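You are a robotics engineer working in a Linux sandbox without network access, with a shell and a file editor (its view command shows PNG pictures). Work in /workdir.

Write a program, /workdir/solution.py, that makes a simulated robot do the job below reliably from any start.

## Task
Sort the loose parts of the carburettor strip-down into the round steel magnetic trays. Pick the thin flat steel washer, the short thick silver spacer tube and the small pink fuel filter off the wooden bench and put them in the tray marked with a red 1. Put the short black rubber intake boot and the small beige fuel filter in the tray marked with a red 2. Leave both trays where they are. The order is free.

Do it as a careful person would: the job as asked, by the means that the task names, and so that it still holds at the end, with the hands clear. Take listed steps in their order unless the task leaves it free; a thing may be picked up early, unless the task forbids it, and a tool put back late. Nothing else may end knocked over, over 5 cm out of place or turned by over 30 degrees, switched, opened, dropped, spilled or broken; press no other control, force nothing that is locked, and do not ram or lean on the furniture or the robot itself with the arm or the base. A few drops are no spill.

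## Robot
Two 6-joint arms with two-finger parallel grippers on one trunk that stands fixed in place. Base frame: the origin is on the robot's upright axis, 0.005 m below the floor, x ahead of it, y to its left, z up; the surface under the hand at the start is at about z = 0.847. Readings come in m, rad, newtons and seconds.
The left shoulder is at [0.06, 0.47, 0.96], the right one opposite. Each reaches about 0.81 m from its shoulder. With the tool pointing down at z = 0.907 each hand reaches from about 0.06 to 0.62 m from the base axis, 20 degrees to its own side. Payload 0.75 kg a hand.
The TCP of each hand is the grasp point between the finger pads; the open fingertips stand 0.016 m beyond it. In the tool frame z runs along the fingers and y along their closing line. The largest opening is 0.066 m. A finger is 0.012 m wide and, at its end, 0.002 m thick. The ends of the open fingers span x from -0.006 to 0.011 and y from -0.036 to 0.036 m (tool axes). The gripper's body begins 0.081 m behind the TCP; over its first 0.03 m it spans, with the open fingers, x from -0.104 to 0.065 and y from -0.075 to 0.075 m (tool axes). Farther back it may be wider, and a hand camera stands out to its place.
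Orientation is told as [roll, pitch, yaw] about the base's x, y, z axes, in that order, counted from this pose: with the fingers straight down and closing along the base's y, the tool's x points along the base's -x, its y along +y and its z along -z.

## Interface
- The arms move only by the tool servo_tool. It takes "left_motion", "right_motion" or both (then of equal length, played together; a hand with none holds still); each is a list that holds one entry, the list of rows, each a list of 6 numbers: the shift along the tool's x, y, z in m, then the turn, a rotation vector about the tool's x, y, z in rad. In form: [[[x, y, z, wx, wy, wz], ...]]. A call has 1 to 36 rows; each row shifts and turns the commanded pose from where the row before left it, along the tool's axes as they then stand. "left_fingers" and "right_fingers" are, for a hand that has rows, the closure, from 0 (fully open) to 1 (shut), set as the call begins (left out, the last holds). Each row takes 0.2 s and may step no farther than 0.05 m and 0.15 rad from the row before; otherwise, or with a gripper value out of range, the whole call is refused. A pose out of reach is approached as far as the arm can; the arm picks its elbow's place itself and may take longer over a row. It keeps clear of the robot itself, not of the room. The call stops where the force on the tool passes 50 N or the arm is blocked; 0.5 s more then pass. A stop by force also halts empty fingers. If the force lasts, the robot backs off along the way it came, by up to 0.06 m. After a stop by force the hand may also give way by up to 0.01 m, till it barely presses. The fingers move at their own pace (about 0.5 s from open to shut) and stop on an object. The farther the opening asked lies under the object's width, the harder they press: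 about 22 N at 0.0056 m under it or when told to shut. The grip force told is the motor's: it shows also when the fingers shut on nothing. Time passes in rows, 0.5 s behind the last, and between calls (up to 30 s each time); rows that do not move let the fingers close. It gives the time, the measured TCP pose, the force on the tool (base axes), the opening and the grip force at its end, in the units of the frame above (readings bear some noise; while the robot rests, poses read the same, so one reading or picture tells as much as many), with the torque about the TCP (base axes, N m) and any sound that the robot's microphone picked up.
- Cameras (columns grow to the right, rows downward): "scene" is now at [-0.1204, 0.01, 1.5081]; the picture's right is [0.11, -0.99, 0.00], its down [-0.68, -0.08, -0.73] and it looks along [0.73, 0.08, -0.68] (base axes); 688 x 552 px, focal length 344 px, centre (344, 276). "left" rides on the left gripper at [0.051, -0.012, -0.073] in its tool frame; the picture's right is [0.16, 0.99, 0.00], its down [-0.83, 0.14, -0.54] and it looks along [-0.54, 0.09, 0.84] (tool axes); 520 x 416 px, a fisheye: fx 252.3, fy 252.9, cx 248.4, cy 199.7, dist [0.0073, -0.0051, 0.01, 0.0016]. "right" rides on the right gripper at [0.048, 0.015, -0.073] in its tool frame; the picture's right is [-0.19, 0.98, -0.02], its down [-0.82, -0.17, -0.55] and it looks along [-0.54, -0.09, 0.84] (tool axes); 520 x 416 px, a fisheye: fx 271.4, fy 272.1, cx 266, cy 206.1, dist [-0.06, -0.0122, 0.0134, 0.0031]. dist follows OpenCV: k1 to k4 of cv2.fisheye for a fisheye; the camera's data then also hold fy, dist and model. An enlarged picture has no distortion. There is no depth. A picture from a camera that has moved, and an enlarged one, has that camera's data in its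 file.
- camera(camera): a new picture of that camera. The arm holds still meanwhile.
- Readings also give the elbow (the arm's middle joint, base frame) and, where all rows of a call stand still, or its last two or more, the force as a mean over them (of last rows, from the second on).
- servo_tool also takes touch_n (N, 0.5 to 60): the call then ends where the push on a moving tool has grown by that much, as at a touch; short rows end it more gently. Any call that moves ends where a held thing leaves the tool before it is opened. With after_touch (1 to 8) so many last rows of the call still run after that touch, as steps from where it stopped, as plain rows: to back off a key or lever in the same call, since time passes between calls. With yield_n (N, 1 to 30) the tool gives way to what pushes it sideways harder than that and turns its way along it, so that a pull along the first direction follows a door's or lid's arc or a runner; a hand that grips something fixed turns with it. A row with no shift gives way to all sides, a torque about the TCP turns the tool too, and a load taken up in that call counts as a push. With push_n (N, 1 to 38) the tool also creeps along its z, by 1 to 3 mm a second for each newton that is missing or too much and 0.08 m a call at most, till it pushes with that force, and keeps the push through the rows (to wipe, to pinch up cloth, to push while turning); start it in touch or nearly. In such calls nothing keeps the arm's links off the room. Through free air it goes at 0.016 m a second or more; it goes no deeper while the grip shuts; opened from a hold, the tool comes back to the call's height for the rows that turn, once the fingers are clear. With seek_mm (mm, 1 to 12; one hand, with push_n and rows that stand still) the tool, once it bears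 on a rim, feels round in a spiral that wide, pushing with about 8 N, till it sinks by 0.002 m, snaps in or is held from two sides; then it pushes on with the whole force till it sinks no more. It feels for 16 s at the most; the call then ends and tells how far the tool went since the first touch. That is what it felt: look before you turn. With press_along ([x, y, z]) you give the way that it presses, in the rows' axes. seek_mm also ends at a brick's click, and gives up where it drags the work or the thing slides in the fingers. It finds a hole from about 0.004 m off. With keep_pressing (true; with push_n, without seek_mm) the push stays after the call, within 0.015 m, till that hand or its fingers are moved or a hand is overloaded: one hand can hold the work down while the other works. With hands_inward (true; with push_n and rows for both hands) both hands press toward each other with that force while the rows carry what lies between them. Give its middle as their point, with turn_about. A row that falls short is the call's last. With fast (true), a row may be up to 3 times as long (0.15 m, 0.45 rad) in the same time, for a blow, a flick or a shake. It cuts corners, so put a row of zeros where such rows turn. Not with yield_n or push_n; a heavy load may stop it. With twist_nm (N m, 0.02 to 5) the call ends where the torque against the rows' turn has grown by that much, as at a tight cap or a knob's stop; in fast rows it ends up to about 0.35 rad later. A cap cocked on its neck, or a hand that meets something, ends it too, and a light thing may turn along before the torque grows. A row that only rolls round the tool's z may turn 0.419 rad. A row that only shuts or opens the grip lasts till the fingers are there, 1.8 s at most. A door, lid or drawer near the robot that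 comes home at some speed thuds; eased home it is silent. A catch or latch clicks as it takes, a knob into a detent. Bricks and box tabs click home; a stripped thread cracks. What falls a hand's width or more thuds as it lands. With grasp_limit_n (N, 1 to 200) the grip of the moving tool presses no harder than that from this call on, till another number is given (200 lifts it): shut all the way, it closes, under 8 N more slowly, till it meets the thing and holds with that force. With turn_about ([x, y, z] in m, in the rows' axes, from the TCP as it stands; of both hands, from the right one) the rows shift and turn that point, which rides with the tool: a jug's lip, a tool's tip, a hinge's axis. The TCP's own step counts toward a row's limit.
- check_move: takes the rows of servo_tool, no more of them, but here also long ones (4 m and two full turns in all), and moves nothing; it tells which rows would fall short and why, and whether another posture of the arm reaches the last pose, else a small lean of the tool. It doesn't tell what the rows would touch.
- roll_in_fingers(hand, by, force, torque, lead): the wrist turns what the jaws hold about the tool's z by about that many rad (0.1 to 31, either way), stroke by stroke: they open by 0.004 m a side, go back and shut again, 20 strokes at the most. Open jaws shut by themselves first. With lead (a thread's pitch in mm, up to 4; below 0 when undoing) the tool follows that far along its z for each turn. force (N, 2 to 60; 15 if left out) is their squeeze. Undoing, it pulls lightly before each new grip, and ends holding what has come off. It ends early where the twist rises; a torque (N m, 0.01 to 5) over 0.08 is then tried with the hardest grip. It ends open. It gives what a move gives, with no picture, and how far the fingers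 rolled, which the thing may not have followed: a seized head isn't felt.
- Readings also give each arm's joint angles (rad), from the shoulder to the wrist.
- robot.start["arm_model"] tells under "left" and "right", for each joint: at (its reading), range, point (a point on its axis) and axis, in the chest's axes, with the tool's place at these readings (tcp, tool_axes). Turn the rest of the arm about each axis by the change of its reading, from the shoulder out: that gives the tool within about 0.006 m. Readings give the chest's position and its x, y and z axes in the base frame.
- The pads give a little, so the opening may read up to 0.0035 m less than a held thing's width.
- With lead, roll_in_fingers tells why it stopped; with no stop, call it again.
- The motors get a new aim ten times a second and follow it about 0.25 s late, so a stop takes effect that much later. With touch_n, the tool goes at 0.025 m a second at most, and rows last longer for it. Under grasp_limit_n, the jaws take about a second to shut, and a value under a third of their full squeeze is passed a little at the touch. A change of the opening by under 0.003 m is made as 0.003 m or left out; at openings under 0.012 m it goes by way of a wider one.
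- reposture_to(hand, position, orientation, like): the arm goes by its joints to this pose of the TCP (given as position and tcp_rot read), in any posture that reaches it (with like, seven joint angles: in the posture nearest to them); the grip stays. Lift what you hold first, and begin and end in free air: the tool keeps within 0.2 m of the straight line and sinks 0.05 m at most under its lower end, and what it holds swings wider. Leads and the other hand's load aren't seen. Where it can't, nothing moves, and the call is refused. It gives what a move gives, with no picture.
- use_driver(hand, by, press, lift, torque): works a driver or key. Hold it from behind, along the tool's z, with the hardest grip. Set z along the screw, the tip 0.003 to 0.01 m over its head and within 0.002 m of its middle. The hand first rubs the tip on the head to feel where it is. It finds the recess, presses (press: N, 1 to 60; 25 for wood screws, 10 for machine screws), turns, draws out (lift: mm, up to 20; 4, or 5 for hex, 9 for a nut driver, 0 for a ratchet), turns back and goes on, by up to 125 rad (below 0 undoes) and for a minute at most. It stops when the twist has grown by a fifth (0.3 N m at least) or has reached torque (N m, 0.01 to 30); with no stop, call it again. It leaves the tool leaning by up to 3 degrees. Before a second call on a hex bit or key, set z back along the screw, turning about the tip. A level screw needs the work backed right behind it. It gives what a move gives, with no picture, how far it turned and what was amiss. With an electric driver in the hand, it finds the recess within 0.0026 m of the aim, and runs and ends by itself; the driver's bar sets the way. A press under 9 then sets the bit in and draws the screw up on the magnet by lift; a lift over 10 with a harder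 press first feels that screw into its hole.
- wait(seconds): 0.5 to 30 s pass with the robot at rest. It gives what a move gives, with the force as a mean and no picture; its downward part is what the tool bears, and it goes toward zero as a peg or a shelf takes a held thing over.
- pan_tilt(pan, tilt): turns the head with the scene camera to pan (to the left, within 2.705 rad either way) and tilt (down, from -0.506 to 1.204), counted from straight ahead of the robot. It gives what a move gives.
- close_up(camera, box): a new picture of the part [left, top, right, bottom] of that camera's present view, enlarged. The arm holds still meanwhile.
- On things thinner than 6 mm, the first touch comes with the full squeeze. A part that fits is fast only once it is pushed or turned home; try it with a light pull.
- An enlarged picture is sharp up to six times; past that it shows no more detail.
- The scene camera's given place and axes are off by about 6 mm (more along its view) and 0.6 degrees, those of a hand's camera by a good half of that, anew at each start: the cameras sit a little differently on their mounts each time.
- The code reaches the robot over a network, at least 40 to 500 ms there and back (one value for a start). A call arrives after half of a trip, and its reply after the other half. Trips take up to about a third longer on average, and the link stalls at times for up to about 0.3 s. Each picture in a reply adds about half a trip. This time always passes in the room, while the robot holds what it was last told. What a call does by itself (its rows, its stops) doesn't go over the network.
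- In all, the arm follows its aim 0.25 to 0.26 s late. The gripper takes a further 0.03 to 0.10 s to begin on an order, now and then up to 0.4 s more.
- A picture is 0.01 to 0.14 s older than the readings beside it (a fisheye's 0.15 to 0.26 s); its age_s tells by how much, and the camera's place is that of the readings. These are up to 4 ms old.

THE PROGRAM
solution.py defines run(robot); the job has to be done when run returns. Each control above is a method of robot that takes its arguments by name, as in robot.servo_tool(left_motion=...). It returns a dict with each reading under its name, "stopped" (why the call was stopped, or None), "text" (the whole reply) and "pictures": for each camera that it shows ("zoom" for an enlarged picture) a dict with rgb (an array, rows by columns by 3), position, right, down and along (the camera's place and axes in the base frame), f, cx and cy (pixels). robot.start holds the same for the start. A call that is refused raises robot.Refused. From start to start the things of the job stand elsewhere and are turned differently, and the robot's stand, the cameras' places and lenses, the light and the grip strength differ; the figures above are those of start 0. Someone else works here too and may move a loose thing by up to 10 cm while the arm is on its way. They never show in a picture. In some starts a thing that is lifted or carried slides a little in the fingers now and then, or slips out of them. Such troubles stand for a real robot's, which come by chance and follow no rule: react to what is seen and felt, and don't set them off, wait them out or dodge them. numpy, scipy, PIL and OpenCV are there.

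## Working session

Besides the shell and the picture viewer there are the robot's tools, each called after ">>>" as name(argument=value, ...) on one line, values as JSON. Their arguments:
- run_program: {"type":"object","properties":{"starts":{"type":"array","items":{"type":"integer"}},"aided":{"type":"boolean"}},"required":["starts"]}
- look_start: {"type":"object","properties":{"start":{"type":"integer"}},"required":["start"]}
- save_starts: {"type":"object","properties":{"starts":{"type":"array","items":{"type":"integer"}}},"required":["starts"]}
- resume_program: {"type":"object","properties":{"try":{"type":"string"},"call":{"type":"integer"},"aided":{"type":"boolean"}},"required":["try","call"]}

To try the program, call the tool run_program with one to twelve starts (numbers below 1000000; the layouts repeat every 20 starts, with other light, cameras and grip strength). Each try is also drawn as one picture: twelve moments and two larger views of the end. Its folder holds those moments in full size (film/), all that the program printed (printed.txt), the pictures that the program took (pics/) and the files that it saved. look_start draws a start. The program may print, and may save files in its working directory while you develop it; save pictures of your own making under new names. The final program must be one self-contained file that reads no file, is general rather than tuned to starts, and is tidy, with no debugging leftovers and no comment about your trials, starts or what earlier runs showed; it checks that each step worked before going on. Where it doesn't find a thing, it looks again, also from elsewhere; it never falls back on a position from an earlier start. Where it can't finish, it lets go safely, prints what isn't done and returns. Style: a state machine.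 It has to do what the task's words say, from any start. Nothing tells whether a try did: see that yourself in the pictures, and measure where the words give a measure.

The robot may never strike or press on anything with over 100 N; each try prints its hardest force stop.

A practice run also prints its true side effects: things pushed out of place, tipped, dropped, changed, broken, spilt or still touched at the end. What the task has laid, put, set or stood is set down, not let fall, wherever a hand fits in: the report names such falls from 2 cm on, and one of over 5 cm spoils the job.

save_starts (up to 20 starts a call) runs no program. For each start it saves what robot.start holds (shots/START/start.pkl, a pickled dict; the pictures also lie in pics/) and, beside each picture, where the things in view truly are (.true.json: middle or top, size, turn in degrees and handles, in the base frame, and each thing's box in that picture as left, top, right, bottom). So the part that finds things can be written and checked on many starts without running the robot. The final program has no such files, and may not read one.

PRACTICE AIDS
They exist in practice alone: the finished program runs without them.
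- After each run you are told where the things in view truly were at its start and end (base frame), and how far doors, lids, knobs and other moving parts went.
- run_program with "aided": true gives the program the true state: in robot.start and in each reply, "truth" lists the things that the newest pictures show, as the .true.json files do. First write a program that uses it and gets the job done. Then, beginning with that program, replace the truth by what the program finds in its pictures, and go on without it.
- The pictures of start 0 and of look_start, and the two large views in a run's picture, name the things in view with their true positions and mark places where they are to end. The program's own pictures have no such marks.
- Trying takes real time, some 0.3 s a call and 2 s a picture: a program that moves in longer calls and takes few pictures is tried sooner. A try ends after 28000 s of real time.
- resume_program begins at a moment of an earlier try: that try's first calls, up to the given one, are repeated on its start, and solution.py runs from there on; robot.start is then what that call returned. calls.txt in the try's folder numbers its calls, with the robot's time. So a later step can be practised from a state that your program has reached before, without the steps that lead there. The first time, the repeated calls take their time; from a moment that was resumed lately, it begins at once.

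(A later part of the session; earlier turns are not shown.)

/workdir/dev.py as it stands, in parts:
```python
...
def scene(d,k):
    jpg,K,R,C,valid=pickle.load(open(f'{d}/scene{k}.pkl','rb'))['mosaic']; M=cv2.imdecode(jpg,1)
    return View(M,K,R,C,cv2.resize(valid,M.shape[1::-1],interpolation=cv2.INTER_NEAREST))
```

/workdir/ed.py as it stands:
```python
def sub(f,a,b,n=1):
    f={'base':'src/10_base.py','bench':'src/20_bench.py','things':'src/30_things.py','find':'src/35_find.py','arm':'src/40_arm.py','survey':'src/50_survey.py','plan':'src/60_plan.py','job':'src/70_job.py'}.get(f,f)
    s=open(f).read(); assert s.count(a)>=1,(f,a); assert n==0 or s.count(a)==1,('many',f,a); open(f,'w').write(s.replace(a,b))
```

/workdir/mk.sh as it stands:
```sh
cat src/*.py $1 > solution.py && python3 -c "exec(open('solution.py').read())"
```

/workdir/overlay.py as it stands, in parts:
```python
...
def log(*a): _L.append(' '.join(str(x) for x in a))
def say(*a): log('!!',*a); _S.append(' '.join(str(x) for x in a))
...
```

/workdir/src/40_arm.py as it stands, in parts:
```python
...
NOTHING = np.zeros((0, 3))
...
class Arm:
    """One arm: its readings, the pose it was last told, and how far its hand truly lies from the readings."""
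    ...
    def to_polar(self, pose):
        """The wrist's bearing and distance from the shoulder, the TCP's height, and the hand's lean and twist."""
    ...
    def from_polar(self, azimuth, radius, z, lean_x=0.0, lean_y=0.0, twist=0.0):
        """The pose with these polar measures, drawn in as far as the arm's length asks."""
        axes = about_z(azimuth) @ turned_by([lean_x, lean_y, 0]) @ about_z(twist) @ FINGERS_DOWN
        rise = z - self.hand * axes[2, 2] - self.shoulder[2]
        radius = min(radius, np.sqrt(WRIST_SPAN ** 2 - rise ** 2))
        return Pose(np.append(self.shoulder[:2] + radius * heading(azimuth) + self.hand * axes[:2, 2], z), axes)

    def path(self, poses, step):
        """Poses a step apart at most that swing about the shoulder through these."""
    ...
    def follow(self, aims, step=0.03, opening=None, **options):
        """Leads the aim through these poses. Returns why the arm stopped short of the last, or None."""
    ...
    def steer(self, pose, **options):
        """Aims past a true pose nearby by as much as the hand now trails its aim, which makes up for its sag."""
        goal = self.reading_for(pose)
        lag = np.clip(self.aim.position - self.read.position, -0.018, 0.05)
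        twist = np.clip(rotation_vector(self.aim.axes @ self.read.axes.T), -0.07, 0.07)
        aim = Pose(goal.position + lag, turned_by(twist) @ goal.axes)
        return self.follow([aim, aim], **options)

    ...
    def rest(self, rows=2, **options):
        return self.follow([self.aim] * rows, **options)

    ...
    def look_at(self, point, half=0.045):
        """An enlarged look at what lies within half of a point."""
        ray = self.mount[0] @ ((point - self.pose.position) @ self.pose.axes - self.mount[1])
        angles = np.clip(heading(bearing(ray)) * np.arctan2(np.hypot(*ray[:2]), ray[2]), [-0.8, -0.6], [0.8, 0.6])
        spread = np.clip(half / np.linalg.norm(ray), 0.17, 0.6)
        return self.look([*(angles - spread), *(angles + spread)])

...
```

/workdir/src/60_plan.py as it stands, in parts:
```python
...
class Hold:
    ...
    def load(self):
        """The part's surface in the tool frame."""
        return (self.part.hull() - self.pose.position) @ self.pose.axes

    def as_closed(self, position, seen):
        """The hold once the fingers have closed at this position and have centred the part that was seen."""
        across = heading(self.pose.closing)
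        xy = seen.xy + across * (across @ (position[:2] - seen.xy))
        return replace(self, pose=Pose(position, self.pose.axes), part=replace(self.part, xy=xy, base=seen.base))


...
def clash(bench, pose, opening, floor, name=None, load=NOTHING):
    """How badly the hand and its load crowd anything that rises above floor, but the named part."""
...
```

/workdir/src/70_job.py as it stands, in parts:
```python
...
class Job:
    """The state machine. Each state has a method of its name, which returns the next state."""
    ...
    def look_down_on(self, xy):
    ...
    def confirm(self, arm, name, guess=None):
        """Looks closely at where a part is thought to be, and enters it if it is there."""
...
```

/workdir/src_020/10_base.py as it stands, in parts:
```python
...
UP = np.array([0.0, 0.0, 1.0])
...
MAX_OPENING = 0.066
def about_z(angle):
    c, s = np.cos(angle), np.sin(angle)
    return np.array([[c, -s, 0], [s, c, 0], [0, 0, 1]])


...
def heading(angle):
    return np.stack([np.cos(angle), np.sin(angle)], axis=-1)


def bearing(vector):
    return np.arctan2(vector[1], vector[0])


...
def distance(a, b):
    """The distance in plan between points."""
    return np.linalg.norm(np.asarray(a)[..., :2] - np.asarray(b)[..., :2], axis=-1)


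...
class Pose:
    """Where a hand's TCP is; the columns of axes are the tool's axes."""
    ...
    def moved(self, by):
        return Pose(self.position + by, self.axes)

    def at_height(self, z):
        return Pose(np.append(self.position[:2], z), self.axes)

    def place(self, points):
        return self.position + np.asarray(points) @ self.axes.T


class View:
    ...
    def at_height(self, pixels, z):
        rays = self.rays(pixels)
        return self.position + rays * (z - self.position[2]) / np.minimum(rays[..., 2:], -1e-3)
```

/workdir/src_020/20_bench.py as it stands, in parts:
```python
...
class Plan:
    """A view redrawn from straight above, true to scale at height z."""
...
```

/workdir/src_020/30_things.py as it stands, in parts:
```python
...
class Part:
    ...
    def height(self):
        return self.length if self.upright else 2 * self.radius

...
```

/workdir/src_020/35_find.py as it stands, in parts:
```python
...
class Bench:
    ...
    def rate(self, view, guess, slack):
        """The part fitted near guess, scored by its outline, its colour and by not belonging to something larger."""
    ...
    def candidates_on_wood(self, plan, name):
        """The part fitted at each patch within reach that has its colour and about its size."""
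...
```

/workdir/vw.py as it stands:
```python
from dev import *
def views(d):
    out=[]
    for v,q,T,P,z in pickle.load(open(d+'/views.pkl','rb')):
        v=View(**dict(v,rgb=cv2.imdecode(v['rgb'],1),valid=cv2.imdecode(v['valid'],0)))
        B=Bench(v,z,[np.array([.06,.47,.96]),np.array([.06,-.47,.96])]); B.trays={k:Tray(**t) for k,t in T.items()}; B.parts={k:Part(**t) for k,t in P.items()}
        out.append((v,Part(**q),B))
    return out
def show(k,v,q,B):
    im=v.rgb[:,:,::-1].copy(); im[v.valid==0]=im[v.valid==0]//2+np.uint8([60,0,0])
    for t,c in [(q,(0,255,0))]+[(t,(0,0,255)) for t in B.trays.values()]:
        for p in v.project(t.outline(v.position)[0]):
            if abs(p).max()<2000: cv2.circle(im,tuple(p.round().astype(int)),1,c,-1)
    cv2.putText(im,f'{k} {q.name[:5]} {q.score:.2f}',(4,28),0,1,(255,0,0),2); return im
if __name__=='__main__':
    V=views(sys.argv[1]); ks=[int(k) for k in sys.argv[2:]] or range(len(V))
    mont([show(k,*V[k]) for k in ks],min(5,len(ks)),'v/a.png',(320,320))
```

```bash
cd /workdir && cat > gl.py <<'E'
import sys,glob,re
num=lambda s:[float(x) for x in re.findall(r'-?\d+\.?\d*',s)]
for d in sorted(sum([glob.glob(f'runs/{a}_start*') for a in sys.argv[1:]],[])):
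    L=open(d+'/log.txt').read().split('\n'); on=False
    for l in L:
        if l.startswith('== approach -> GRASP'): s=d[5:].replace('_start','_')+' '+re.sub(r' filter| w\d.*','',' '.join(l.split()[4:]))
        elif l.startswith('== grasp -> CARRY'): on=True
        elif on and l.startswith('  glide'):
            a,b,c=re.findall(r'\[.*?\]',l)[:3]; s+=f" | n{l.split()[2]} lift{max(num(a)):.0f} e{min(num(c)):.0f}..{max(num(c)):.0f}"+('' if 'True' in l else ' STOP')
        elif on and l.startswith('  loc'): s+=' loc'+','.join(f'{x:.0f}' for x in num(l)[:3])
        elif on and l.startswith('!!'): s+=' '+l[3:20]
        elif on and l.startswith('== carry'): on=False; print(s,re.sub(r'.* (p\d+) .* (r0.\d+) .* (c[\d.]+).*',r'-> \1 \2 \3',l))
E
python3 gl.py 023; grep -h FALSE runs/023*/log.txt | tr '\n' ';'
```

```text
023_12 l washer p20 tw0 r0.540 | n14 lift0 e-25..4 loc-0,-4,1 | n4 lift0 e-1..16 -> p25 r0.502 c1.0
023_12 l pink p55 tw-31 r0.576 | n31 lift0 e-1..2 loc2,-4,4 | n6 lift0 e-1..9 -> p40 r0.474 c4.1
023_12 l spacer p20 tw23 r0.427 | n16 lift0 e-2..11 loc1,-3,2 | n3 lift0 e-4..0 -> p25 r0.517 c7.8
023_12 r beige p45 tw-42 r0.529 | n8 lift5 e-3..9 loc-0,1,2 | n6 lift0 e-6..1 -> p45 r0.574 c8.1
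023_12 r boot p50 tw0 r0.405 | n7 lift4 e-4..23 loc0,1,0 | n5 lift4 e-6..7 -> p50 r0.540 c9.8
023_13 l washer p0 tw-0 r0.394 | n20 lift0 e-1..6 loc7,-2,-0 | n3 lift0 e0..2 -> p0 r0.336 c0.0
023_13 l pink p5 tw85 r0.519 | n28 lift0 e-12..2 loc3,-3,0 | n3 lift0 e-1..0 -> p5 r0.296 c0.6
023_13 l spacer p0 tw-79 r0.386 | n17 lift0 e-1..6 loc4,-3,-0 | n3 lift0 e0..2 -> p0 r0.315 c1.6
023_13 l beige p30 tw-11 r0.549 | n11 lift0 e-20..2 loc-5,2,1 | n4 lift0 e-1..13 -> p25 r0.500 c1.0
023_13 l boot p15 tw0 r0.430 | n15 lift0 e-3..7 loc-2,3,1 | n3 lift0 e-2..-1 -> p15 r0.502 c1.0
023_17 l washer p5 tw0 r0.549 | n21 lift0 e-1..1 loc-0,0,-3 | n3 lift0 e0..19 -> p15 r0.538 c1.3
023_17 l pink p25 tw-61 r0.555 | n23 lift0 e-1..4 loc-2,1,2 | n3 lift0 e0..15 -> p25 r0.522 c1.6
023_17 l spacer p20 tw-30 r0.534 | n12 lift0 e-1..1 loc-0,-1,-1 | n4 lift0 e-1..16 -> p25 r0.532 c2.1
023_17 r beige p30 tw64 r0.463 | n13 lift0 e-3..15 loc-0,1,1 | n5 lift0 e-1..1 -> p40 r0.566 c6.1
023_17 r boot p40 tw0 r0.374 | n12 lift5 e-1..17 loc2,1,-1 | n4 lift0 e-1..1 -> p40 r0.562 c6.8
023_27 l washer p0 tw0 r0.287 | n9 lift0 e-2..5 loc0,2,0 | n3 lift0 e-1..0 -> p0 r0.363 c0.0
023_27 l pink p0 tw-67 r0.471 | n21 lift0 e-1..4 loc2,3,2 | n3 lift0 e-1..6 -> p0 r0.391 c0.0
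023_27 l spacer p0 tw93 r0.417 | n15 lift0 e-1..5 loc-0,2,1 | n3 lift0 e0..6 -> p0 r0.380 c1.6
023_27 r beige p10 tw62 r0.467 | n8 lift0 e-1..11 loc0,2,1 | n3 lift0 e-2..0 -> p15 r0.543 c1.1
023_27 r boot p20 tw-0 r0.532 | n14 lift5 e-1..3 loc1,-2,0 | n4 lift0 e-1..16 -> p20 r0.539 c2.5
  FALSE 23 washer 0.43->0.24 d4;  FALSE 25 washer 0.29->0.26 d2;
```

```bash
cd /workdir && grep -n -m1 "APPROACH . pink" runs/023_start12/log.txt; awk '/APPROACH . pink/{f=1} f&&n++<52' runs/023_start12/log.txt | grep -v "rise\|travel\|^!! grasp\|choose" | cut -c1-150
```

```text
30:== choose -> APPROACH l pink filter p50 tw-24 r0.575 w22+8 c15.9
  loc [-0.4  3.1 -2. ][-0.8  0.8 -0.3] wrist [ 0.4 -0.6 -0.4]
  confirm 3 pink filter True 0.68 [-1.3 -0.7]
== approach -> GRASP l pink filter p50 tw-26 r0.576 w23+8 c16.4
  settle True [-0.5 -0.4 -2.9][ 0.2 -0.1 -0. ] lag[ -1.4   1.8 -13. ] F[-9.1, 3.5, 1.4]
  loc [ 0.4 -1.   0.1][ 0.3  0.2 -0.1] wrist [ 1.1 -0.6  0.6]
  confirm 4 pink filter True 0.68 [1.5 0.2]
  lower 137.6 [ 0.6 -1.  -0.2][ 0.1 -0.1 -0.1] lag[ -0.8   0.8 -13.2] F[14.5, -4.0, 4.5]
!!   holding False 140.1 0.0289 8.5
== grasp -> CHOOSE opening 0.0388
  loc [0.3 0.8 0.1][-0.3 -0.2  0.1] wrist [-0.7  0.2 -0.2]
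  confirm 5 pink filter True 0.66 [5.4 3.9]
== approach -> GRASP l pink filter p50 tw-23 r0.578 w23+8 c16.4
  settle True [-1.  -1.4  2.4][ 0.1 -0.4  0.3] lag[-0.6  2.  -6.4] F[6.5, -1.5, 7.2]
  loc [-0.2 -0.6  0.1][ 0.3  0.  -0.2] wrist [0.4 0.2 0.3]
  confirm 6 pink filter True 0.69 [ 1.1 -0.5]
  lower 155.6 [-0.  -0.3  1.1][-0.   0.1  0. ] lag[-0.7  1.7 -5.3] F[8.1, -2.1, 8.1]
!!   holding False 158.1 0.0299 9.7
== grasp -> CHOOSE opening 0.0388
  loc [-0.2  0.8 -0.3][-0.4  0.1  0. ] wrist [-0.6 -0.3 -0.1]
  confirm 7 pink filter True 0.71 [-1.1  0.3]
== approach -> GRASP l pink filter p50 tw-23 r0.578 w22+8 c16.5
  settle True [-1.3  0.2  0.2][ 0.  -0.2  0. ] lag[-1.1  1.5 -5.2] F[7.2, -1.1, 6.5]
  loc [ 0.2 -0.6  0.1][ 0.3 -0.  -0.1] wrist [ 0.7  0.3 -0.1]
  confirm 8 pink filter True 0.71 [ 0.8 -0.3]
  lower 174.5 [ 0.6  0.8 -2.1][ 0.   0.5 -0.2] lag[-0.4  2.4 -7.3] F[-5.0, 2.4, 3.7]
!!   holding False 177.2 0.0286 8.0
== grasp -> CHOOSE opening 0.0388
  loc [-0.2  0.8 -0. ][-0.4 -0.  -0. ] wrist [-1.  -0.4  0. ]
  confirm 9 pink filter True 0.71 [0. 2.]
== approach -> GRASP l pink filter p55 tw-31 r0.576 w22+8 c15.6
  settle True [-0.   0.5 -1.5][0.1 0.1 0.1] lag[ -0.8   1.6 -19.8] F[-28.2, 6.0, -5.2]
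  loc [ 0.  -0.8 -0.9][ 0.4  0.2 -0.2] wrist [ 1.1 -0.2 -0.2]
  confirm 10 pink filter True 0.71 [-0.7  1.2]
  lower 197.4 [ 0.3 -0.3 -2.3][ 0.  -0.3 -0.1] lag[ -0.5   1.2 -22.1] F[29.4, -6.5, 4.2]
```

```bash
cd /workdir && grep -h glide runs/023_start1[237]/log.txt | sed 's/lift \[[^]]*\]//; s/  */ /g' | grep -E " -?(1[1-9]|2[0-9])[] ].*\]$" | grep -E "err.*[ [-](1[1-9]|2[0-9])[] ]"; python3 - <<'E'
import pickle,numpy as np
np.set_printoptions(precision=3,suppress=True,linewidth=200)
s=pickle.load(open('shots/27/start.pkl','rb')); m=s['arm_model']['left']
for k,v in m.items(): print(k,np.array(v).round(3).tolist())
E
```

```text
 glide True 14 first [7.2 1. ] err [-25 -5 3 4 0 1 1 0 0 0 0 0 1 1 -1]
 glide True 16 first [-23.4 -0.8] err [ 2 6 11 1 0 0 1 -1 -1 0 0 -1 1 1 -2 0]
 glide True 28 first [10.4 1.7] err [-12 0 2 1 1 1 0 1 1 0 1 1 1 0 2 1 0 1 0 1 1 0 0 0 1 0 1 1]
 glide True 11 first [-1.6] err [-20 0 1 1 1 0 1 0 2 0 0]
 glide True 13 first [-23.5 -0.2] err [ 5 15 3 -3 -2 1 1 -1 -1 -1 0 1 0 -1]
 glide True 12 first [-24.6 1.1] err [17 1 -1 -1 -1 0 0 0 -1 0 0 0]
at [0.624, -0.236, 0.0, 1.453, -0.001, 1.935, 0.623]
range [[-3.054, 3.054], [-1.815, 1.222], [0.0, 0.0], [0.035, 3.107], [-3.054, 3.054], [-1.833, 2.199], [-3.054, 3.054]]
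point [[0.06, 0.47, -0.048], [0.06, 0.47, 0.0], [0.06, 0.47, 0.0], [0.05, 0.477, 0.306], [0.202, 0.368, 0.375], [0.278, 0.313, 0.41], [0.278, 0.314, 0.305]]
axis [[0.0, 0.0, -1.0], [0.584, 0.811, 0.0], [0.0, 0.0, 0.0], [0.584, 0.811, 0.0], [-0.761, 0.548, -0.347], [0.584, 0.812, 0.001], [0.007, -0.007, 1.0]]Traceback (most recent call last):
  File "<stdin>", line 4, in <module>
numpy._core._exceptions._UFuncOutputCastingError: Cannot cast ufunc 'multiply' output from dtype('float64') to dtype('bool') with casting rule 'same_kind'
```

```bash
cd /workdir && grep FALSE runs/023*/log.txt; python3 - <<'E'
from ed import sub
sub('arm','''/ [step, 0.13]
''','''/ [step, min(5 * step, 0.13)]
''')
sub('arm','''        """Steers through these true poses, keeping to their heights. Tells whether nothing stopped the hand."""
        for pose in poses:
            for _ in range(3):
                if self.steer(pose, step=0.02):
                    return False
                if -0.003 < self.pose.position[2] - pose.position[2] < 0.006:
                    break
        return True
''','''        """Steers along these true poses. Tells whether nothing stopped the hand.

        A joint that turns back sticks at first, so the strides grow only while the hand keeps its height.
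        """
        index, stride, last = 0, 0, len(poses) - 1
        for _ in range(last + 12):
            if self.steer(poses[index], step=0.025):
                return False
            off = abs(self.pose.position[2] - poses[index].position[2])
            if off < 0.006 and index == last:
                break
            stride = 0 if off >= 0.006 else 1 if off > 0.0025 else min(stride + 1, 5)
            index = min(index + stride, last)
        return True
''')
sub('plan','''def low_way(bench, arm, pose, opening, margin):
    """Poses a short step apart that lead to pose at its height, but ramp up to clear anything on the way by margin."""
    step, choices = 0.015, np.arange(0, 0.165, 0.005)
    level = arm.path([arm.pose.at_height(pose.position[2]), pose], step)
    lifts = [next((lift for lift in choices if clash(bench, each.moved((lift - margin) * UP), opening, bench.z, load=arm.load) < 1),
                  choices[-1]) for each in level]
    apart = np.abs(np.arange(len(level))[:, None] - np.arange(len(level)))
    return [each.moved(lift * UP) for each, lift in zip(level, np.max(lifts - step * np.maximum(apart - 1, 0), axis=1))]
''','''def lift_to_clear(bench, pose, opening, load=NOTHING):
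    """How far above pose the hand and its load pass over everything."""
    return next((lift for lift in np.arange(0, 0.16, 0.005) if clash(bench, pose.moved(lift * UP), opening, bench.z, load=load) < 1), 0.16)


def safe_height(bench, arm, pose):
    """The least height, from that of pose up, at which an empty hand gets there untouched even if it sags."""
    way = arm.path([arm.pose.at_height(pose.position[2]), pose], 0.02)
    return pose.position[2] + max(lift_to_clear(bench, each.moved(-arm.sag * UP), MAX_OPENING) for each in way)


def low_way(bench, arm, pose):
    """Poses close together that lead a loaded hand to pose at its height, with ramps over what is in the way."""
    step = 0.004
    way = arm.path([arm.pose.at_height(pose.position[2]), pose], step)
    lifts = [lift_to_clear(bench, each.moved(-0.009 * UP), arm.opening, arm.load) for each in way]
    along = step * np.arange(len(way))
    ramps = lifts - np.maximum(np.abs(along[:, None] - along) - 0.008, 0)
    return [each.moved(lift * UP) for each, lift in zip(way, ramps.max(axis=1))]
''')
sub('job','max(each.position[2] for each in low_way(self.bench, arm, pose, MAX_OPENING, arm.sag))','safe_height(self.bench, arm, pose)')
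sub('job','low_way(self.bench, arm, pose, arm.opening, 0.009)','low_way(self.bench, arm, pose)')
sub('job','''        return 0.55 * self.grip.width < self.grip.arm.opening < self.grip.width + (0.001 if self.grip.part.flat else 0.006)
''','''        """Tells whether the fingers have stopped at the part's width; on a part that lies askew they stay wider."""
        grip = self.grip
        return 0.55 * grip.width < grip.arm.opening < grip.width + (0.001 if grip.part.flat else 1.4 * grip.play)
''')
sub('plan','''    def as_closed(self, position, seen):
        """The hold once the fingers have closed at this position and have centred the part that was seen."""
        across = heading(self.pose.closing)
        xy = seen.xy + across * (across @ (position[:2] - seen.xy))
        return replace(self, pose=Pose(position, self.pose.axes), part=replace(self.part, xy=xy, base=seen.base))
''','''    def as_closed(self, seen):
        """The hold now that the fingers have centred the part that was seen, and squared it if they are at its width."""
        position, across = self.arm.pose.position, heading(self.pose.closing)
        xy = seen.xy + across * (across @ (position[:2] - seen.xy))
        yaw = self.part.yaw if seen.upright or self.arm.opening < self.width + 0.002 else seen.yaw
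        return replace(self, pose=Pose(position, self.pose.axes), part=replace(self.part, xy=xy, base=seen.base, yaw=yaw))
''')
sub('job','grip.as_closed(arm.pose.position, seen)','grip.as_closed(seen)')
E
cat vv.py | head -20; cat force.py
```

```text
runs/023_start13/log.txt:  FALSE 23 washer 0.43->0.24 d4
runs/023_start27/log.txt:  FALSE 25 washer 0.29->0.26 d2
from vw import *
ims=[]
for a in sys.argv[1:]:
    d,ks=a.split(':'); V=views('runs/'+d.replace('_','_start'))
    ims+=[show(int(k),*V[int(k)]) for k in ks.split(',')]
mont(ims,min(5,len(ims)),'v/a.png',(320,320))


_rel=Job.release
def _release(j):
    n=j.place.part.name; a=j.place.arm
    if j.lifts[n]==1 and n in('washer','pink filter','boot'):
        say('DROP',n); a.rest(4,opening=MAX_OPENING); a.rest(5,opening=0); a.slipped=True
    if j.lifts[n]==1 and n=='spacer':
        t=j.bench.trays['1']; d=j.place.part.xy-t.xy; d=d/np.linalg.norm(d)*(.6*t.radius)-d
        j.place=replace(j.place,pose=j.place.pose.moved(np.append(d,.002)),part=replace(j.place.part,xy=j.place.part.xy+d)); say('WALL')
    return _rel(j)
Job.release=_release
```

```bash
cd /workdir && cat > exp6.py <<'E'


_fin=Job.finish
def _finish(j):
    B=j.bench; ahead = about_z(bearing(j.scene.axes[2]))[:2, :2]
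    for off in ((0.05,0.35),(0.05,0.15),(0.05,-0.05)):
        arm,view=j.look_down_on(B.middle+ahead@off)
        if not view: continue
        plan=Plan(view, arm.pose.position, 0.22, B.z, 0.0015)
        for name in ('washer','spacer'):
            for c in sorted(B.candidates_on_wood(plan,name),key=lambda p:-p.score)[:2]:
                if c.score<0.15: continue
                v=arm.look_at(c.centre); B.confirm(v,replace(c,score=0)); q=B.rate(v,c,0.012)
                log('  FALSE',len(_V)-1,name,f'{c.score:.2f}->{q.score:.2f} d{distance(q.xy,c.xy)*1e3:.0f}')
    return _fin(j)
Job.finish=_finish
_rel=Job.release
def _release(j):
    n=j.place.part.name; a=j.place.arm
    if j.lifts[n]==1 and n in('washer','beige filter'):
        say('DROP',n); a.rest(4,opening=MAX_OPENING); a.rest(5,opening=0); a.slipped=True
        if n!='washer': j.not_set_down.remove(n)
    return _rel(j)
Job.release=_release
E
sh mk.sh "overlay.py exp6.py"
```

```text
(no output)
```

>>> run_program(starts=[10,13,12])

```text
start 10: the program ran to its end; ended at 809 s after 448 calls; force stops 0; side effects: none; picture: runs/024_start10/film.png
truly, at the start (base frame, m): steel washer middle [0.506, 0.109, 0.87], turned 125.0 degrees; magnetic tray 1 top [0.333, -0.057, 0.88], turned -42.0 degrees; intake boot middle [0.276, -0.21, 0.888], turned -149.0 degrees; magnetic tray 2 top [0.466, -0.246, 0.88], turned -90.0 degrees; spacer middle [0.446, 0.155, 0.881], turned -174.0 degrees; fuel filter middle [0.456, 0.224, 0.88], turned -128.0 degrees; fuel filter middle [0.577, -0.245, 0.88], turned 141.0 degrees; magnetic tray middle [0.333, -0.057, 0.887], turned -42.0 degrees; magnetic tray middle [0.466, -0.246, 0.885], turned -90.0 degrees; jet spanner middle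 [0.545, 0.121, 0.871], turned -22.0 degrees; brass brush middle [0.623, 0.037, 0.88], turned -37.0 degrees; grease tin lid middle [0.681, -0.133, 0.899], turned -112.0 degrees; grease tin middle [0.681, -0.133, 0.886], turned -112.0 degrees
truly, at the end (base frame, m): steel washer middle [0.325, -0.071, 0.881], turned 137.0 degrees; magnetic tray 1 top [0.333, -0.057, 0.88], turned -42.0 degrees; intake boot middle [0.457, -0.231, 0.899], turned -170.0 degrees; magnetic tray 2 top [0.466, -0.246, 0.88], turned -90.0 degrees; spacer middle [0.307, -0.05, 0.892], turned 116.0 degrees; fuel filter middle [0.355, -0.03, 0.891], turned 167.0 degrees; fuel filter middle [0.49, -0.262, 0.891], turned -153.0 degrees; grease tin lid middle [0.681, -0.133, 0.899], turned -112.0 degrees; grease tin middle [0.681, -0.133, 0.886], turned -112.0 degrees; grease brush middle [0.686, -0.067, 0.874], turned 1.0 degrees; magnetic tray middle [0.466, -0.246, 0.885], turned -90.0 degrees; brass brush middle [0.623, 0.037, 0.88], turned -37.0 degrees; choke lever middle [0.539, 0.592, 0.94], turned to -0.0 degrees (shut 0.0, open 72.0); throttle lever middle [0.587, 0.588, 0.967], turned to -0.0 degrees (shut 0.0, open 55.0); float bowl middle [0.513, 0.614, 0.886], turned -80.0 degrees; magnetic tray middle [0.333, -0.057, 0.887], turned -42.0 degrees
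truly, parts that move: choke lever turns from 0 (shut) to 72 (open) degrees: -0 at the start, -0 to -0 on the way, -0 at the end; throttle lever turns from 0 (shut) to 55 (open) degrees: -0 at the start, -0 to -0 on the way, -0 at the end; third drain screw turns from 0 (shut) to 360 (open) degrees: 0 at the start, 0 to 0 on the way, 0 at the end; fourth drain screw turns from 0 (shut) to 360 (open) degrees: 0 at the start, 0 to 0 on the way, 0 at the end; second drain screw turns from 0 (shut) to 360 (open) degrees: -0 at the start, -0 to -0 on the way, -0 at the end; caliper slider slides from 0 (shut) to 145 (open) mm: 57.8 at the start, 57.8 to 57.8 on the way, 57.8 at the end
The washer slipped out of the fingers.
The beige filter slipped out of the fingers.
DROP washer;   holding False 154.9 0.0 19.8; release washe -> SURVEY; choose washe -> SEARCH; search washe -> CHOOSE; DROP beige filter;   holding False 572.5 0.0006 0.0; release beige -> SURVEY; choose beige -> SEARCH; search beige -> CHOOSE; choose beige -> SEARCH; search beige -> CHOOSE

start 13: the program ran to its end; ended at 653 s after 473 calls; force stops 1, the hardest at 50 N; side effects: fuel filter was let fall 4 cm into its place; picture: runs/024_start13/film.png
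truly, at the start (base frame, m): steel washer middle [0.197, 0.826, 0.944], turned -112.0 degrees; magnetic tray 1 top [0.329, 0.617, 0.956], turned -39.0 degrees; intake boot middle [0.523, 0.518, 0.964], turned -103.0 degrees; magnetic tray 2 top [0.549, 0.726, 0.956], turned -38.0 degrees; spacer middle [0.252, 0.802, 0.956], turned 160.0 degrees; fuel filter middle [0.251, 0.953, 0.955], turned -30.0 degrees; fuel filter middle [0.661, 0.656, 0.955], turned -84.0 degrees; magnetic tray middle [0.329, 0.617, 0.963], turned -39.0 degrees
truly, at the end (base frame, m): steel washer middle [0.354, 0.627, 0.957], turned -156.0 degrees; magnetic tray 1 top [0.334, 0.619, 0.956], turned -43.0 degrees; intake boot middle [0.548, 0.701, 0.976], turned -87.0 degrees; magnetic tray 2 top [0.55, 0.726, 0.956], turned -38.0 degrees; spacer middle [0.327, 0.624, 0.968], turned 25.0 degrees; fuel filter middle [0.351, 0.605, 0.967], turned -152.0 degrees; fuel filter middle [0.547, 0.757, 0.967], turned -71.0 degrees; magnetic tray middle [0.334, 0.619, 0.963], turned -43.0 degrees; magnetic tray middle [0.55, 0.726, 0.961], turned -38.0 degrees; brass brush middle [0.507, 0.895, 0.955], turned 45.0 degrees; jet spanner middle [0.383, 0.968, 0.946], turned -3.0 degrees
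truly, parts that move: spray button slides from 0 (shut) to 3 (open) mm: -0 at the start, -0 to -0 on the way, -0 at the end; fourth drain screw turns from 0 (shut) to 360 (open) degrees: 0 at the start, 0 to 0 on the way, 0 at the end; caliper slider slides from 0 (shut) to 157 (open) mm: 62.8 at the start, 62.8 to 62.8 on the way, 62.8 at the end; choke lever turns from 0 (shut) to 72 (open) degrees: -0 at the start, -0 to -0 on the way, -0 at the end; throttle lever turns from 0 (shut) to 55 (open) degrees: -0 at the start, -0 to -0 on the way, -0 at the end; third drain screw turns from 0 (shut) to 360 (open) degrees: 0 at the start, 0 to 0 on the way, 0 at the end
The washer slipped out of the fingers.
The beige filter slipped out of the fingers.
DROP washer;   holding False 108.4 0.0 0.1; release washe -> SURVEY; choose washe -> SEARCH; search washe -> CHOOSE; choose washe -> SEARCH; search washe -> CHOOSE; stop 415.2 stopped in row 4 (left hand): the force on the tool passed its limit at 50  [2.8, 1.8, 5.9]; DROP beige filter;   holding False 477.7 0.0 1.7; release beige -> SURVEY; choose beige -> SEARCH; search beige -> CHOOSE; choose beige -> SEARCH; search beige -> CHOOSE

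start 12: the program ran to its end; ended at 787 s after 589 calls; force stops 0; side effects: none; picture: runs/024_start12/film.png
truly, at the start (base frame, m): magnetic tray 1 top [0.46, 0.012, 0.939], turned -109.0 degrees; intake boot middle [0.546, -0.198, 0.947], turned 155.0 degrees; magnetic tray 2 top [0.69, -0.13, 0.939], turned -88.0 degrees; spacer middle [0.474, 0.203, 0.94], turned 168.0 degrees; fuel filter middle [0.723, 0.188, 0.939], turned -68.0 degrees; fuel filter middle [0.671, -0.271, 0.939], turned -16.0 degrees; magnetic tray middle [0.46, 0.012, 0.946], turned -109.0 degrees
truly, at the end (base frame, m): steel washer middle [0.445, 0.013, 0.94], turned 108.0 degrees; magnetic tray 1 top [0.456, 0.0, 0.939], turned -107.0 degrees; intake boot middle [0.693, -0.148, 0.959], turned 155.0 degrees; magnetic tray 2 top [0.692, -0.129, 0.939], turned -88.0 degrees; spacer middle [0.439, -0.017, 0.951], turned 130.0 degrees; fuel filter middle [0.471, 0.01, 0.95], turned -66.0 degrees; fuel filter middle [0.67, -0.101, 0.95], turned 38.0 degrees; magnetic tray middle [0.456, 0.0, 0.946], turned -107.0 degrees; jet spanner middle [0.724, 0.109, 0.929], turned -2.0 degrees; brass brush middle [0.786, 0.032, 0.938], turned 17.0 degrees; magnetic tray middle [0.692, -0.129, 0.944], turned -88.0 degrees; grease brush middle [0.859, -0.055, 0.932], turned 0.0 degrees; flat screwdriver middle [0.953, 0.163, 0.941], turned -179.0 degrees; cross-head screwdriver middle [0.941, 0.23, 0.941], turned -174.0 degrees
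truly, parts that move: choke lever turns from 0 (shut) to 72 (open) degrees: -0 at the start, -0 to -0 on the way, -0 at the end; second drain screw turns from 0 (shut) to 360 (open) degrees: -0 at the start, -0 to -0 on the way, -0 at the end; third drain screw turns from 0 (shut) to 360 (open) degrees: 0 at the start, 0 to 0 on the way, 0 at the end; fourth drain screw turns from 0 (shut) to 360 (open) degrees: 0 at the start, 0 to 0 on the way, 0 at the end; caliper slider slides from 0 (shut) to 155 (open) mm: 62.1 at the start, 62.1 to 62.1 on the way, 62.1 at the end; throttle lever turns from 0 (shut) to 55 (open) degrees: -0 at the start, -0 to -0 on the way, -0 at the end; first drain screw turns from 0 (shut) to 360 (open) degrees: 0 at the start, 0 to 0 on the way, 0 at the end
The washer slipped out of the fingers.
The washer slipped out of the fingers.
The beige filter slipped out of the fingers.
  holding False 86.4 0.0 25.8; grasp washe -> CHOOSE;   holding False 114.1 0.0 22.0; grasp washe -> CHOOSE; approach washe -> CHOOSE; DROP washer;   holding False 187.4 0.0 14.0; release washe -> SURVEY; choose washe -> SEARCH; search washe -> CHOOSE; choose washe -> SEARCH; search washe -> CHOOSE; stop 267.3 stopped in row 3 (left hand): the held thing left the tool; the commanded p [5.4, -5.2, 4.6]; carry washe -> SURVEY; choose washe -> SEARCH; search washe -> CHOOSE; choose washe -> SEARCH; search washe -> CHOOSE; noloc space (0.05,); DROP beige filter;   holding False 608.8 0.0 0.1; release beige -> SURVEY; choose beige -> SEARCH; search beige -> CHOOSE; choose beige -> SEARCH; search
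```

```bash
cd /workdir && python3 gl.py 024; grep FALSE runs/024*/log.txt | sed 's/runs.024_start//; s/.log.txt:  FALSE//' | tr '\n' ';'; echo; grep -B5 -A6 "^!! stop 415" runs/024_start13/log.txt | cut -c1-200; grep -A9 -m2 "GRASP l washer" runs/024_start12/log.txt | grep "GRASP\|lower\|bear\|resc\|hold" | cut -c1-160
```

```text
024_10 l washer p0 tw-60 r0.580 | n61 lift0 e-19..1 loc-0,-2,0 | n9 lift0 e-2..16 -> p10 r0.543 c1.3
024_10 r washer p0 tw-0 r0.500 | n16 lift0 e0..4 loc-1,1,-0 | n9 lift0 e-1..11 -> p0 r0.474 c0.0
024_10 l pink p10 tw89 r0.463 | n89 lift0 e-1..7 loc-0,-0,0 | n9 lift0 e0..1 -> p15 r0.542 c1.2
024_10 l spacer p10 tw50 r0.475 | n65 lift0 e-2..7 loc-0,0,0 | n8 lift0 e0..2 -> p15 r0.527 c6.7
024_10 r beige p5 tw-63 r0.552 | n60 lift0 e-9..1 loc-2,1,0 | n13 lift0 e-1..8 -> p5 r0.444 c0.0
024_10 r boot p0 tw0 r0.336 | n44 lift0 e-1..4 loc2,-1,-0 | n9 lift0 e-1..1 -> p0 r0.463 c0.0
024_12 l washer p25 tw-0 r0.558 | n53 lift0 e-18..7 loc1,-1,1 | n9 lift0 e-1..16 -> p25 r0.500 c0.9
024_12 l washer p20 tw0 r0.517 stop 267.3 stoppe | n9 lift0 e0..0 STOP == carry -> SURVEY 
024_12 l washer p20 tw0 r0.521 | n10 lift0 e-18..3 loc0,-0,-0 | n9 lift0 e-3..16 -> p25 r0.510 c1.3
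024_12 l pink p50 tw-27 r0.574 | n90 lift0 e-2..4 loc1,-2,2 | n14 lift0 e-2..12 -> p35 r0.501 c3.6
024_12 l spacer p20 tw25 r0.425 | n56 lift0 e-1..5 noloc space (0.05 | n8 lift0 e-1..1 -> p30 r0.508 c3.5
024_12 r beige p45 tw-43 r0.529 | n42 lift5 e-2..7 loc-0,2,2 | n17 lift0 e0..1 -> p45 r0.574 c8.1
024_12 r boot p45 tw0 r0.416 | n26 lift4 e-1..10 loc0,0,0 | n16 lift4 e-3..2 -> p45 r0.565 c7.4
024_13 l washer p0 tw0 r0.395 | n72 lift0 e-1..3 loc7,-2,-0 | n7 lift0 e0..2 -> p0 r0.337 c0.0
024_13 l washer p0 tw0 r0.337 | n10 lift0 e0..4 loc-1,-0,0 | n10 lift0 e-1..3 -> p0 r0.336 c0.0
10 26 washer 0.45->0.47 d0;10 27 spacer 0.22->0.24 d11;10 28 spacer 0.22->0.22 d1;10 29 washer 0.24->0.00 d17;10 30 washer 0.22->0.29 d4;12 34 spacer 0.20->0.37 d1;12 35 spacer 0.20->0.36 d1;12 36 washer 0.18->0.25 d1;12 37 washer 0.17->0.08 d1;
  glide True 10 lift [0 0 0 0 0 0 0 0 0 0] first [0.3] err [0 0 0 0]
== carry -> RELEASE l spacer p0 tw77 r0.309 w36+3 c1.7 opening 0.0355
  settle True [0.4 0.1 0. ][ 0.1 -0.   0.1] lag[-0.2  0.5  0.1] F[0.2, 2.6, 5.9]
  holding True 412.0 0.0355 8.0
   text 415.2 stops so far: 1, the hardest at 50 N | stopped in row 4 (left hand): the force on the tool passed its limit at 50 N (the readings are from after the stop); the commanded pose is now the 
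!! stop 415.2 stopped in row 4 (left hand): the force on the tool passed its limit at 50  [2.8, 1.8, 5.9]
  lower 415.2 [ 5.6 -0.1 14.8][ 2.9 -0.9  0.1] lag[0. 0. 0.] F[2.8, 1.8, 5.9]
   text 417.4 stops so far: 1, the hardest at 50 N
  bear [ 1.5  0.2 -0.2][ 0.4 -0.2  0. ] lag[1.5 0.2 0. ] F[-0.2, -0.5, 5.7] roll-3.3
   text 419.4 stops so far: 1, the hardest at 50 N
   text 421.0 stops so far: 1, the hardest at 50 N
   text 421.8 stops so far: 1, the hardest at 50 N
== approach -> GRASP l washer p20 tw0 r0.540 w19+8 c8.1
  lower 78.2 [ 0.6 -1.3 -4.2][0.1 0.3 0.1] lag[  0.2   0.6 -12.6] F[3.1, -1.5, 0.8]
  bear [-0.7  0.3 -6.8][-0.  -0.3 -0.1] lag[ -0.5   0.9 -12.6] F[10.5, -6.3, 8.1] roll-0.0
  rescale 1.031 z0.926 wash@0.583,0.134 pink@0.724,0.191 spac@0.471,0.207 beig@0.676,-0.270 boot@0.548,-0.196
!!   holding False 86.4 0.0 25.8
== approach -> GRASP l washer p25 tw0 r0.538 w19+8 c8.6
  lower 105.9 [-1.   0.6  1.1][-0.1 -0.1 -0.1] lag[ -0.9   0.7 -31.4] F[8.3, -5.3, -4.7]
  bear [-0.1  0.1 -5. ][-0.2 -1.5 -0.1] lag[ -0.9   0.8 -31.4] F[18.5, -10.5, 11.0] roll0.2
!!   holding False 114.1 0.0 22.0Traceback (most recent call last):
  File "/workdir/gl.py", line 9, in <module>
    a,b,c=re.findall(r'\[.*?\]',l)[:3]; s+=f" | n{l.split()[2]} lift{max(num(a)):.0f} e{min(num(c)):.0f}..{max(num(c)):.0f}"+('' if 'True' in l else ' STOP')
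    ^^^^^
ValueError: not enough values to unpack (expected 3, got 0)
```

```bash
cd /workdir && sed -i 's/linewidth=200/linewidth=2000/' overlay.py && grep -h glide runs/024_start1[02]/log.txt | sed 's/lift \[[^]]*\]//; s/  */ /g' | grep -E "err.*[ [-](1[1-9]|2[0-9])[] ]" | cut -c1-110; cat > exp7.py <<'E'


import pickle
def run(robot):
    a=Arm(robot,'left'); R=[]
    az=a.to_polar(a.read)[0]+0.4
    def go(r,z,rows=1,tag=''):
        p=a.from_polar(az,r,z,lean_y=-0.35); a.follow([p]*rows)
        R.append((tag,r,z,a.aim.position,a.aim.axes,a.read.position,a.read.axes,a.joints,a.borne))
    z=1.06; r=0.54
    go(0.4,1.12); go(r,1.12); go(r,z)
    for tag,dr,dz,n in (('in',-1,0,8),('out',1,0,8),('up',0,1,8),('in',-1,0,6),('dn',0,-1,8),('out',1,0,6),('up',0,1,6),('out',1,0,4),('in',-.25,0,8),('out',.25,0,8),('rest',0,0,2),('in',-4,0,3),('rest',0,0,2),('out',4,0,2)):
        for k in range(n): r+=0.004*dr; z+=0.004*dz; go(r,z,2,tag)
    pickle.dump((R,a.shoulder,a.upper,a.fore,a.hand),open('steps.pkl','wb'))
E
sh mk.sh exp7.py
```

```text
 glide True 61 first [1.3] err [ 1 -19 -5 1 0 0 0 0 0 1 0 0 0 1 0 1 1]
 glide True 9 first [1.4] err [ 1 16 2 -2 0 0]
 glide True 9 first [0.5] err [ 1 11 0 0 0 -1]
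 glide True 53 first [-14.1 -13.1 -4. ] err [ 5 3 6 7 6 3 -1 -5 -18 -2 1 0 2 1 1 1 2 -1 1 2 0]
 glide True 9 first [1.] err [ 2 16 1 -1 0 0]
 glide True 10 first [-12.9 3.7] err [-18 -6 3 0 1 1 0]
 glide True 9 first [0.2] err [ 1 16 3 -3 -1 0 0]
 glide True 14 first [2.8] err [ 3 12 1 -2 -1 0 -1 0]
```

>>> run_program(starts=[12])

```text
start 12: the program ran to its end; ended at 94 s after 82 calls; force stops 0; side effects: none; picture: runs/025_start12/film.png
truly, at the start (base frame, m): magnetic tray 1 top [0.46, 0.012, 0.939], turned -109.0 degrees; intake boot middle [0.546, -0.198, 0.947], turned 155.0 degrees; magnetic tray 2 top [0.69, -0.13, 0.939], turned -88.0 degrees; spacer middle [0.474, 0.203, 0.94], turned 168.0 degrees; fuel filter middle [0.723, 0.188, 0.939], turned -68.0 degrees; fuel filter middle [0.671, -0.271, 0.939], turned -16.0 degrees; magnetic tray middle [0.46, 0.012, 0.946], turned -109.0 degrees
truly, at the end (base frame, m): magnetic tray 1 top [0.46, 0.012, 0.939], turned -109.0 degrees; intake boot middle [0.546, -0.198, 0.947], turned 155.0 degrees; magnetic tray 2 top [0.69, -0.13, 0.939], turned -88.0 degrees; spacer middle [0.474, 0.203, 0.94], turned 168.0 degrees; fuel filter middle [0.723, 0.188, 0.939], turned -68.0 degrees; fuel filter middle [0.671, -0.271, 0.939], turned -16.0 degrees; magnetic tray middle [0.46, 0.012, 0.946], turned -109.0 degrees
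```

```bash
cd /workdir && cat > t27.py <<'E'
import pickle,numpy as np,sys,itertools
R,S,U,F,H=pickle.load(open(sys.argv[1],'rb'))
def q(p,A):
    w=p-H*A[:,2]-S; d=np.linalg.norm(w); e=np.arcsin(w[2]/d)
    return np.array([e+np.arccos((d*d+U*U-F*F)/(2*d*U)),np.arccos((U*U+F*F-d*d)/(2*U*F))])
f=lambda X:' '.join(f'{x:.0f}' for x in X)
for tag,g in itertools.groupby(R,lambda r:r[0]):
    g=list(g); L=np.array([q(r[5],r[6])-q(r[3],r[4]) for r in g])*1e3
    print(f'{tag:4}r{g[-1][1]:.3f} dz',f([(r[5][2]-r[3][2])*1e3 for r in g]),'| sh',f(L[:,0]),'| el',f(L[:,1]))
E
python3 t27.py runs/025_start12/steps.pkl
```

```text
    r0.540 dz -0 2 -2 | sh 9 2 -18 | el -11 3 29
in  r0.508 dz -3 -3 -3 -15 -23 -23 -23 -22 | sh -25 -25 -25 -56 -56 -55 -48 -51 | el 40 40 40 57 31 30 16 23
out r0.540 dz -13 -1 -0 -1 -1 -1 -1 -1 | sh -27 -1 -2 -4 1 1 1 1 | el 9 -2 3 5 -5 -5 -5 -5
up  r0.540 dz -4 -5 -8 -12 -17 -19 -23 -23 | sh -10 -20 -27 -36 -43 -57 -54 -59 | el 6 23 25 29 28 48 26 36
in  r0.516 dz -23 -23 -23 -23 -23 -23 | sh -61 -61 -61 -61 -61 -61 | el 41 41 41 41 41 41
dn  r0.516 dz -19 -15 -13 -22 -22 -23 -23 -23 | sh -52 -46 -38 -53 -51 -46 -45 -52 | el 38 40 31 29 23 12 11 24
out r0.540 dz -13 -1 -1 -1 -1 -1 | sh -25 0 1 1 1 1 | el 6 -3 -6 -5 -5 -5
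up  r0.540 dz -4 -5 -7 -10 -15 -20 | sh -14 -19 -32 -37 -43 -52 | el 12 22 40 36 34 32
out r0.556 dz -20 -20 -20 -20 | sh -51 -51 -51 -51 | el 29 29 29 29
in  r0.548 dz -20 -20 -20 -20 -20 -20 -20 -20 | sh -51 -51 -51 -51 -51 -51 -51 -51 | el 29 29 29 29 31 31 31 31
out r0.556 dz -20 -20 -20 -20 -20 -20 -20 -20 | sh -51 -51 -51 -51 -51 -51 -51 -51 | el 31 31 31 31 31 31 31 31
restr0.556 dz -20 -20 | sh -51 -51 | el 31 31
in  r0.508 dz -20 -20 -23 | sh -51 -51 -49 | el 31 31 17
restr0.508 dz -23 -23 | sh -48 -48 | el 16 16
out r0.540 dz -1 -1 | sh -11 -11 | el 16 16
```

```bash
cd /workdir && cat >> t27.py <<'E'
print(U,F,H)
for a,b in zip(R[4:17],R[5:18]): print(b[0],f(1e3*(q(b[3],b[4])-q(a[3],a[4]))),'/',f(1e3*(np.array(b[7])-a[7])[[1,3,5]]),end=' ; ')
E
python3 t27.py runs/025_start12/steps.pkl | tail -2; echo; python3 vv.py 024_10:26,27 024_12:34,35; grep -n "confirm\|^== " runs/024_start13/log.txt | awk '/GRASP l spacer/{f=1} f&&n++<13' | cut -c1-100
```

```text
0.30581502579173575 0.3000061666032883 0.19976178313180926
in 0 0 / 0 0 0 ; in 40 -75 / -8 60 -35 ; in 35 -65 / -35 90 -42 ; in 31 -55 / -33 56 -26 ; in 28 -49 / -35 65 -28 ; in 26 -45 / -23 38 -17 ; out -26 45 / 2 -30 16 ; out -28 49 / 2 -40 17 ; out -31 55 / 29 -56 26 ; out -35 65 / 37 -68 30 ; out -40 75 / 42 -76 36 ; out 0 0 / 0 0 0 ; out 0 0 / 0 0 0 ; 
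104:== approach -> GRASP l spacer p0 tw-79 r0.386 w25+8 c1.5
108:  confirm 13 spacer True 0.80 [-0.   0.3]
111:== grasp -> CARRY opening 0.0235
114:  confirm 14 washer False 0.00 [ -2.3 -18.6]
115:  confirm 15 pink filter True 0.69 [-0.2 -1.1]
117:== carry -> RELEASE l spacer p0 tw4 r0.319 w25+3 c2.3 opening 0.0221
123:== release -> CHECK 
124:  confirm 16 washer True 0.75 [ 0.2 -1.2]
125:  confirm 17 pink filter True 0.60 [-3.8  4.8]
126:  confirm 18 spacer False 0.32 [  0.9 -14.3]
127:== check -> CHOOSE 0.61 moved 15 off 43
128:== choose -> APPROACH l spacer p5 tw100 r0.320 w36+4 c11.2
131:  confirm 19 spacer True 0.75 [1.5 0.9]
```

View /workdir/v/a.png

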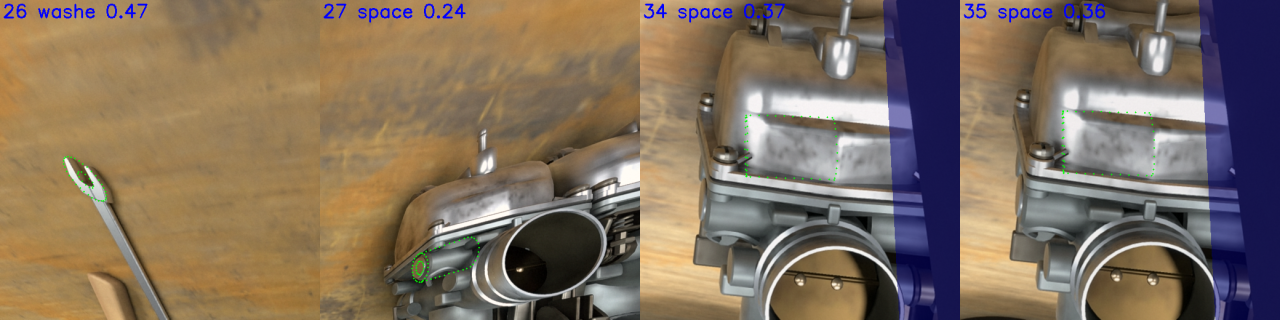

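```bash
cd /workdir && sed -n 117,160p runs/024_start13/log.txt | grep -v "text\|glide\|travel\|rise\|loc" | cut -c1-110; python3 vv.py 024_13:15,18,20,22,24
```

```text
== carry -> RELEASE l spacer p0 tw4 r0.319 w25+3 c2.3 opening 0.0221
  settle True [ 0.3  0.7 -0.7][-0.2  0.1  0.2] lag[-0.2  1.5 -0.2] F[2.6, 0.5, 7.4]
  holding True 328.4 0.0221 9.2
  lower 330.4 [ 0.1 -0.5  0.4][0.  0.  0.1] lag[-0.1  1.   0.2] F[2.4, 1.3, 6.9]
  bear [ 0.4  0.  -4.1][ 0.  -0.1 -0.1] lag[0.3 1.  0.2] F[5.6, 1.8, 12.6] roll-0.0
== release -> CHECK 
  confirm 16 washer True 0.75 [ 0.2 -1.2]
  confirm 17 pink filter True 0.60 [-3.8  4.8]
  confirm 18 spacer False 0.32 [  0.9 -14.3]
== check -> CHOOSE 0.61 moved 15 off 43
== choose -> APPROACH l spacer p5 tw100 r0.320 w36+4 c11.2
  confirm 19 spacer True 0.75 [1.5 0.9]
== approach -> GRASP l spacer p0 tw-82 r0.320 w36+8 c11.8
  settle True [-1.1  0.2  0.3][0.2 0.1 0.1] lag[ 1.  -0.  -7.1] F[13.1, 4.6, 4.7]
  confirm 20 spacer True 0.75 [-0.1  0.3]
  lower 363.0 [ 0.4 -2.8  0.7][-0.5 -0.   0.4] lag[ 0.  -1.7  4. ] F[-10.9, -6.4, 7.0]
  holding True 365.8 0.0358 9.3
== grasp -> CARRY opening 0.0358
 0 0 0 0 0 0 0 0 0 0 0 0 0 0 0 0 0 0 0 0 0 0 0 0 0 0 0 0 0 0 0 0 0 0 0 0 0 0 0 0 0 0 0 0 0 0] first [-15.1  -2
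  confirm 21 washer False 0.03 [-18.8   8.8]
  confirm 22 pink filter False -0.04 [-9.6 13.9]
== carry -> RELEASE l spacer p0 tw77 r0.309 w36+3 c1.7 opening 0.0355
  settle True [0.4 0.1 0. ][ 0.1 -0.   0.1] lag[-0.2  0.5  0.1] F[0.2, 2.6, 5.9]
  holding True 412.0 0.0355 8.0
!! stop 415.2 stopped in row 4 (left hand): the force on the tool passed its limit at 50  [2.8, 1.8, 5.9]
  lower 415.2 [ 5.6 -0.1 14.8][ 2.9 -0.9  0.1] lag[0. 0. 0.] F[2.8, 1.8, 5.9]
  bear [ 1.5  0.2 -0.2][ 0.4 -0.2  0. ] lag[1.5 0.2 0. ] F[-0.2, -0.5, 5.7] roll-3.3
== release -> CHECK 
  confirm 23 washer False 0.29 [-11.5   5. ]
```

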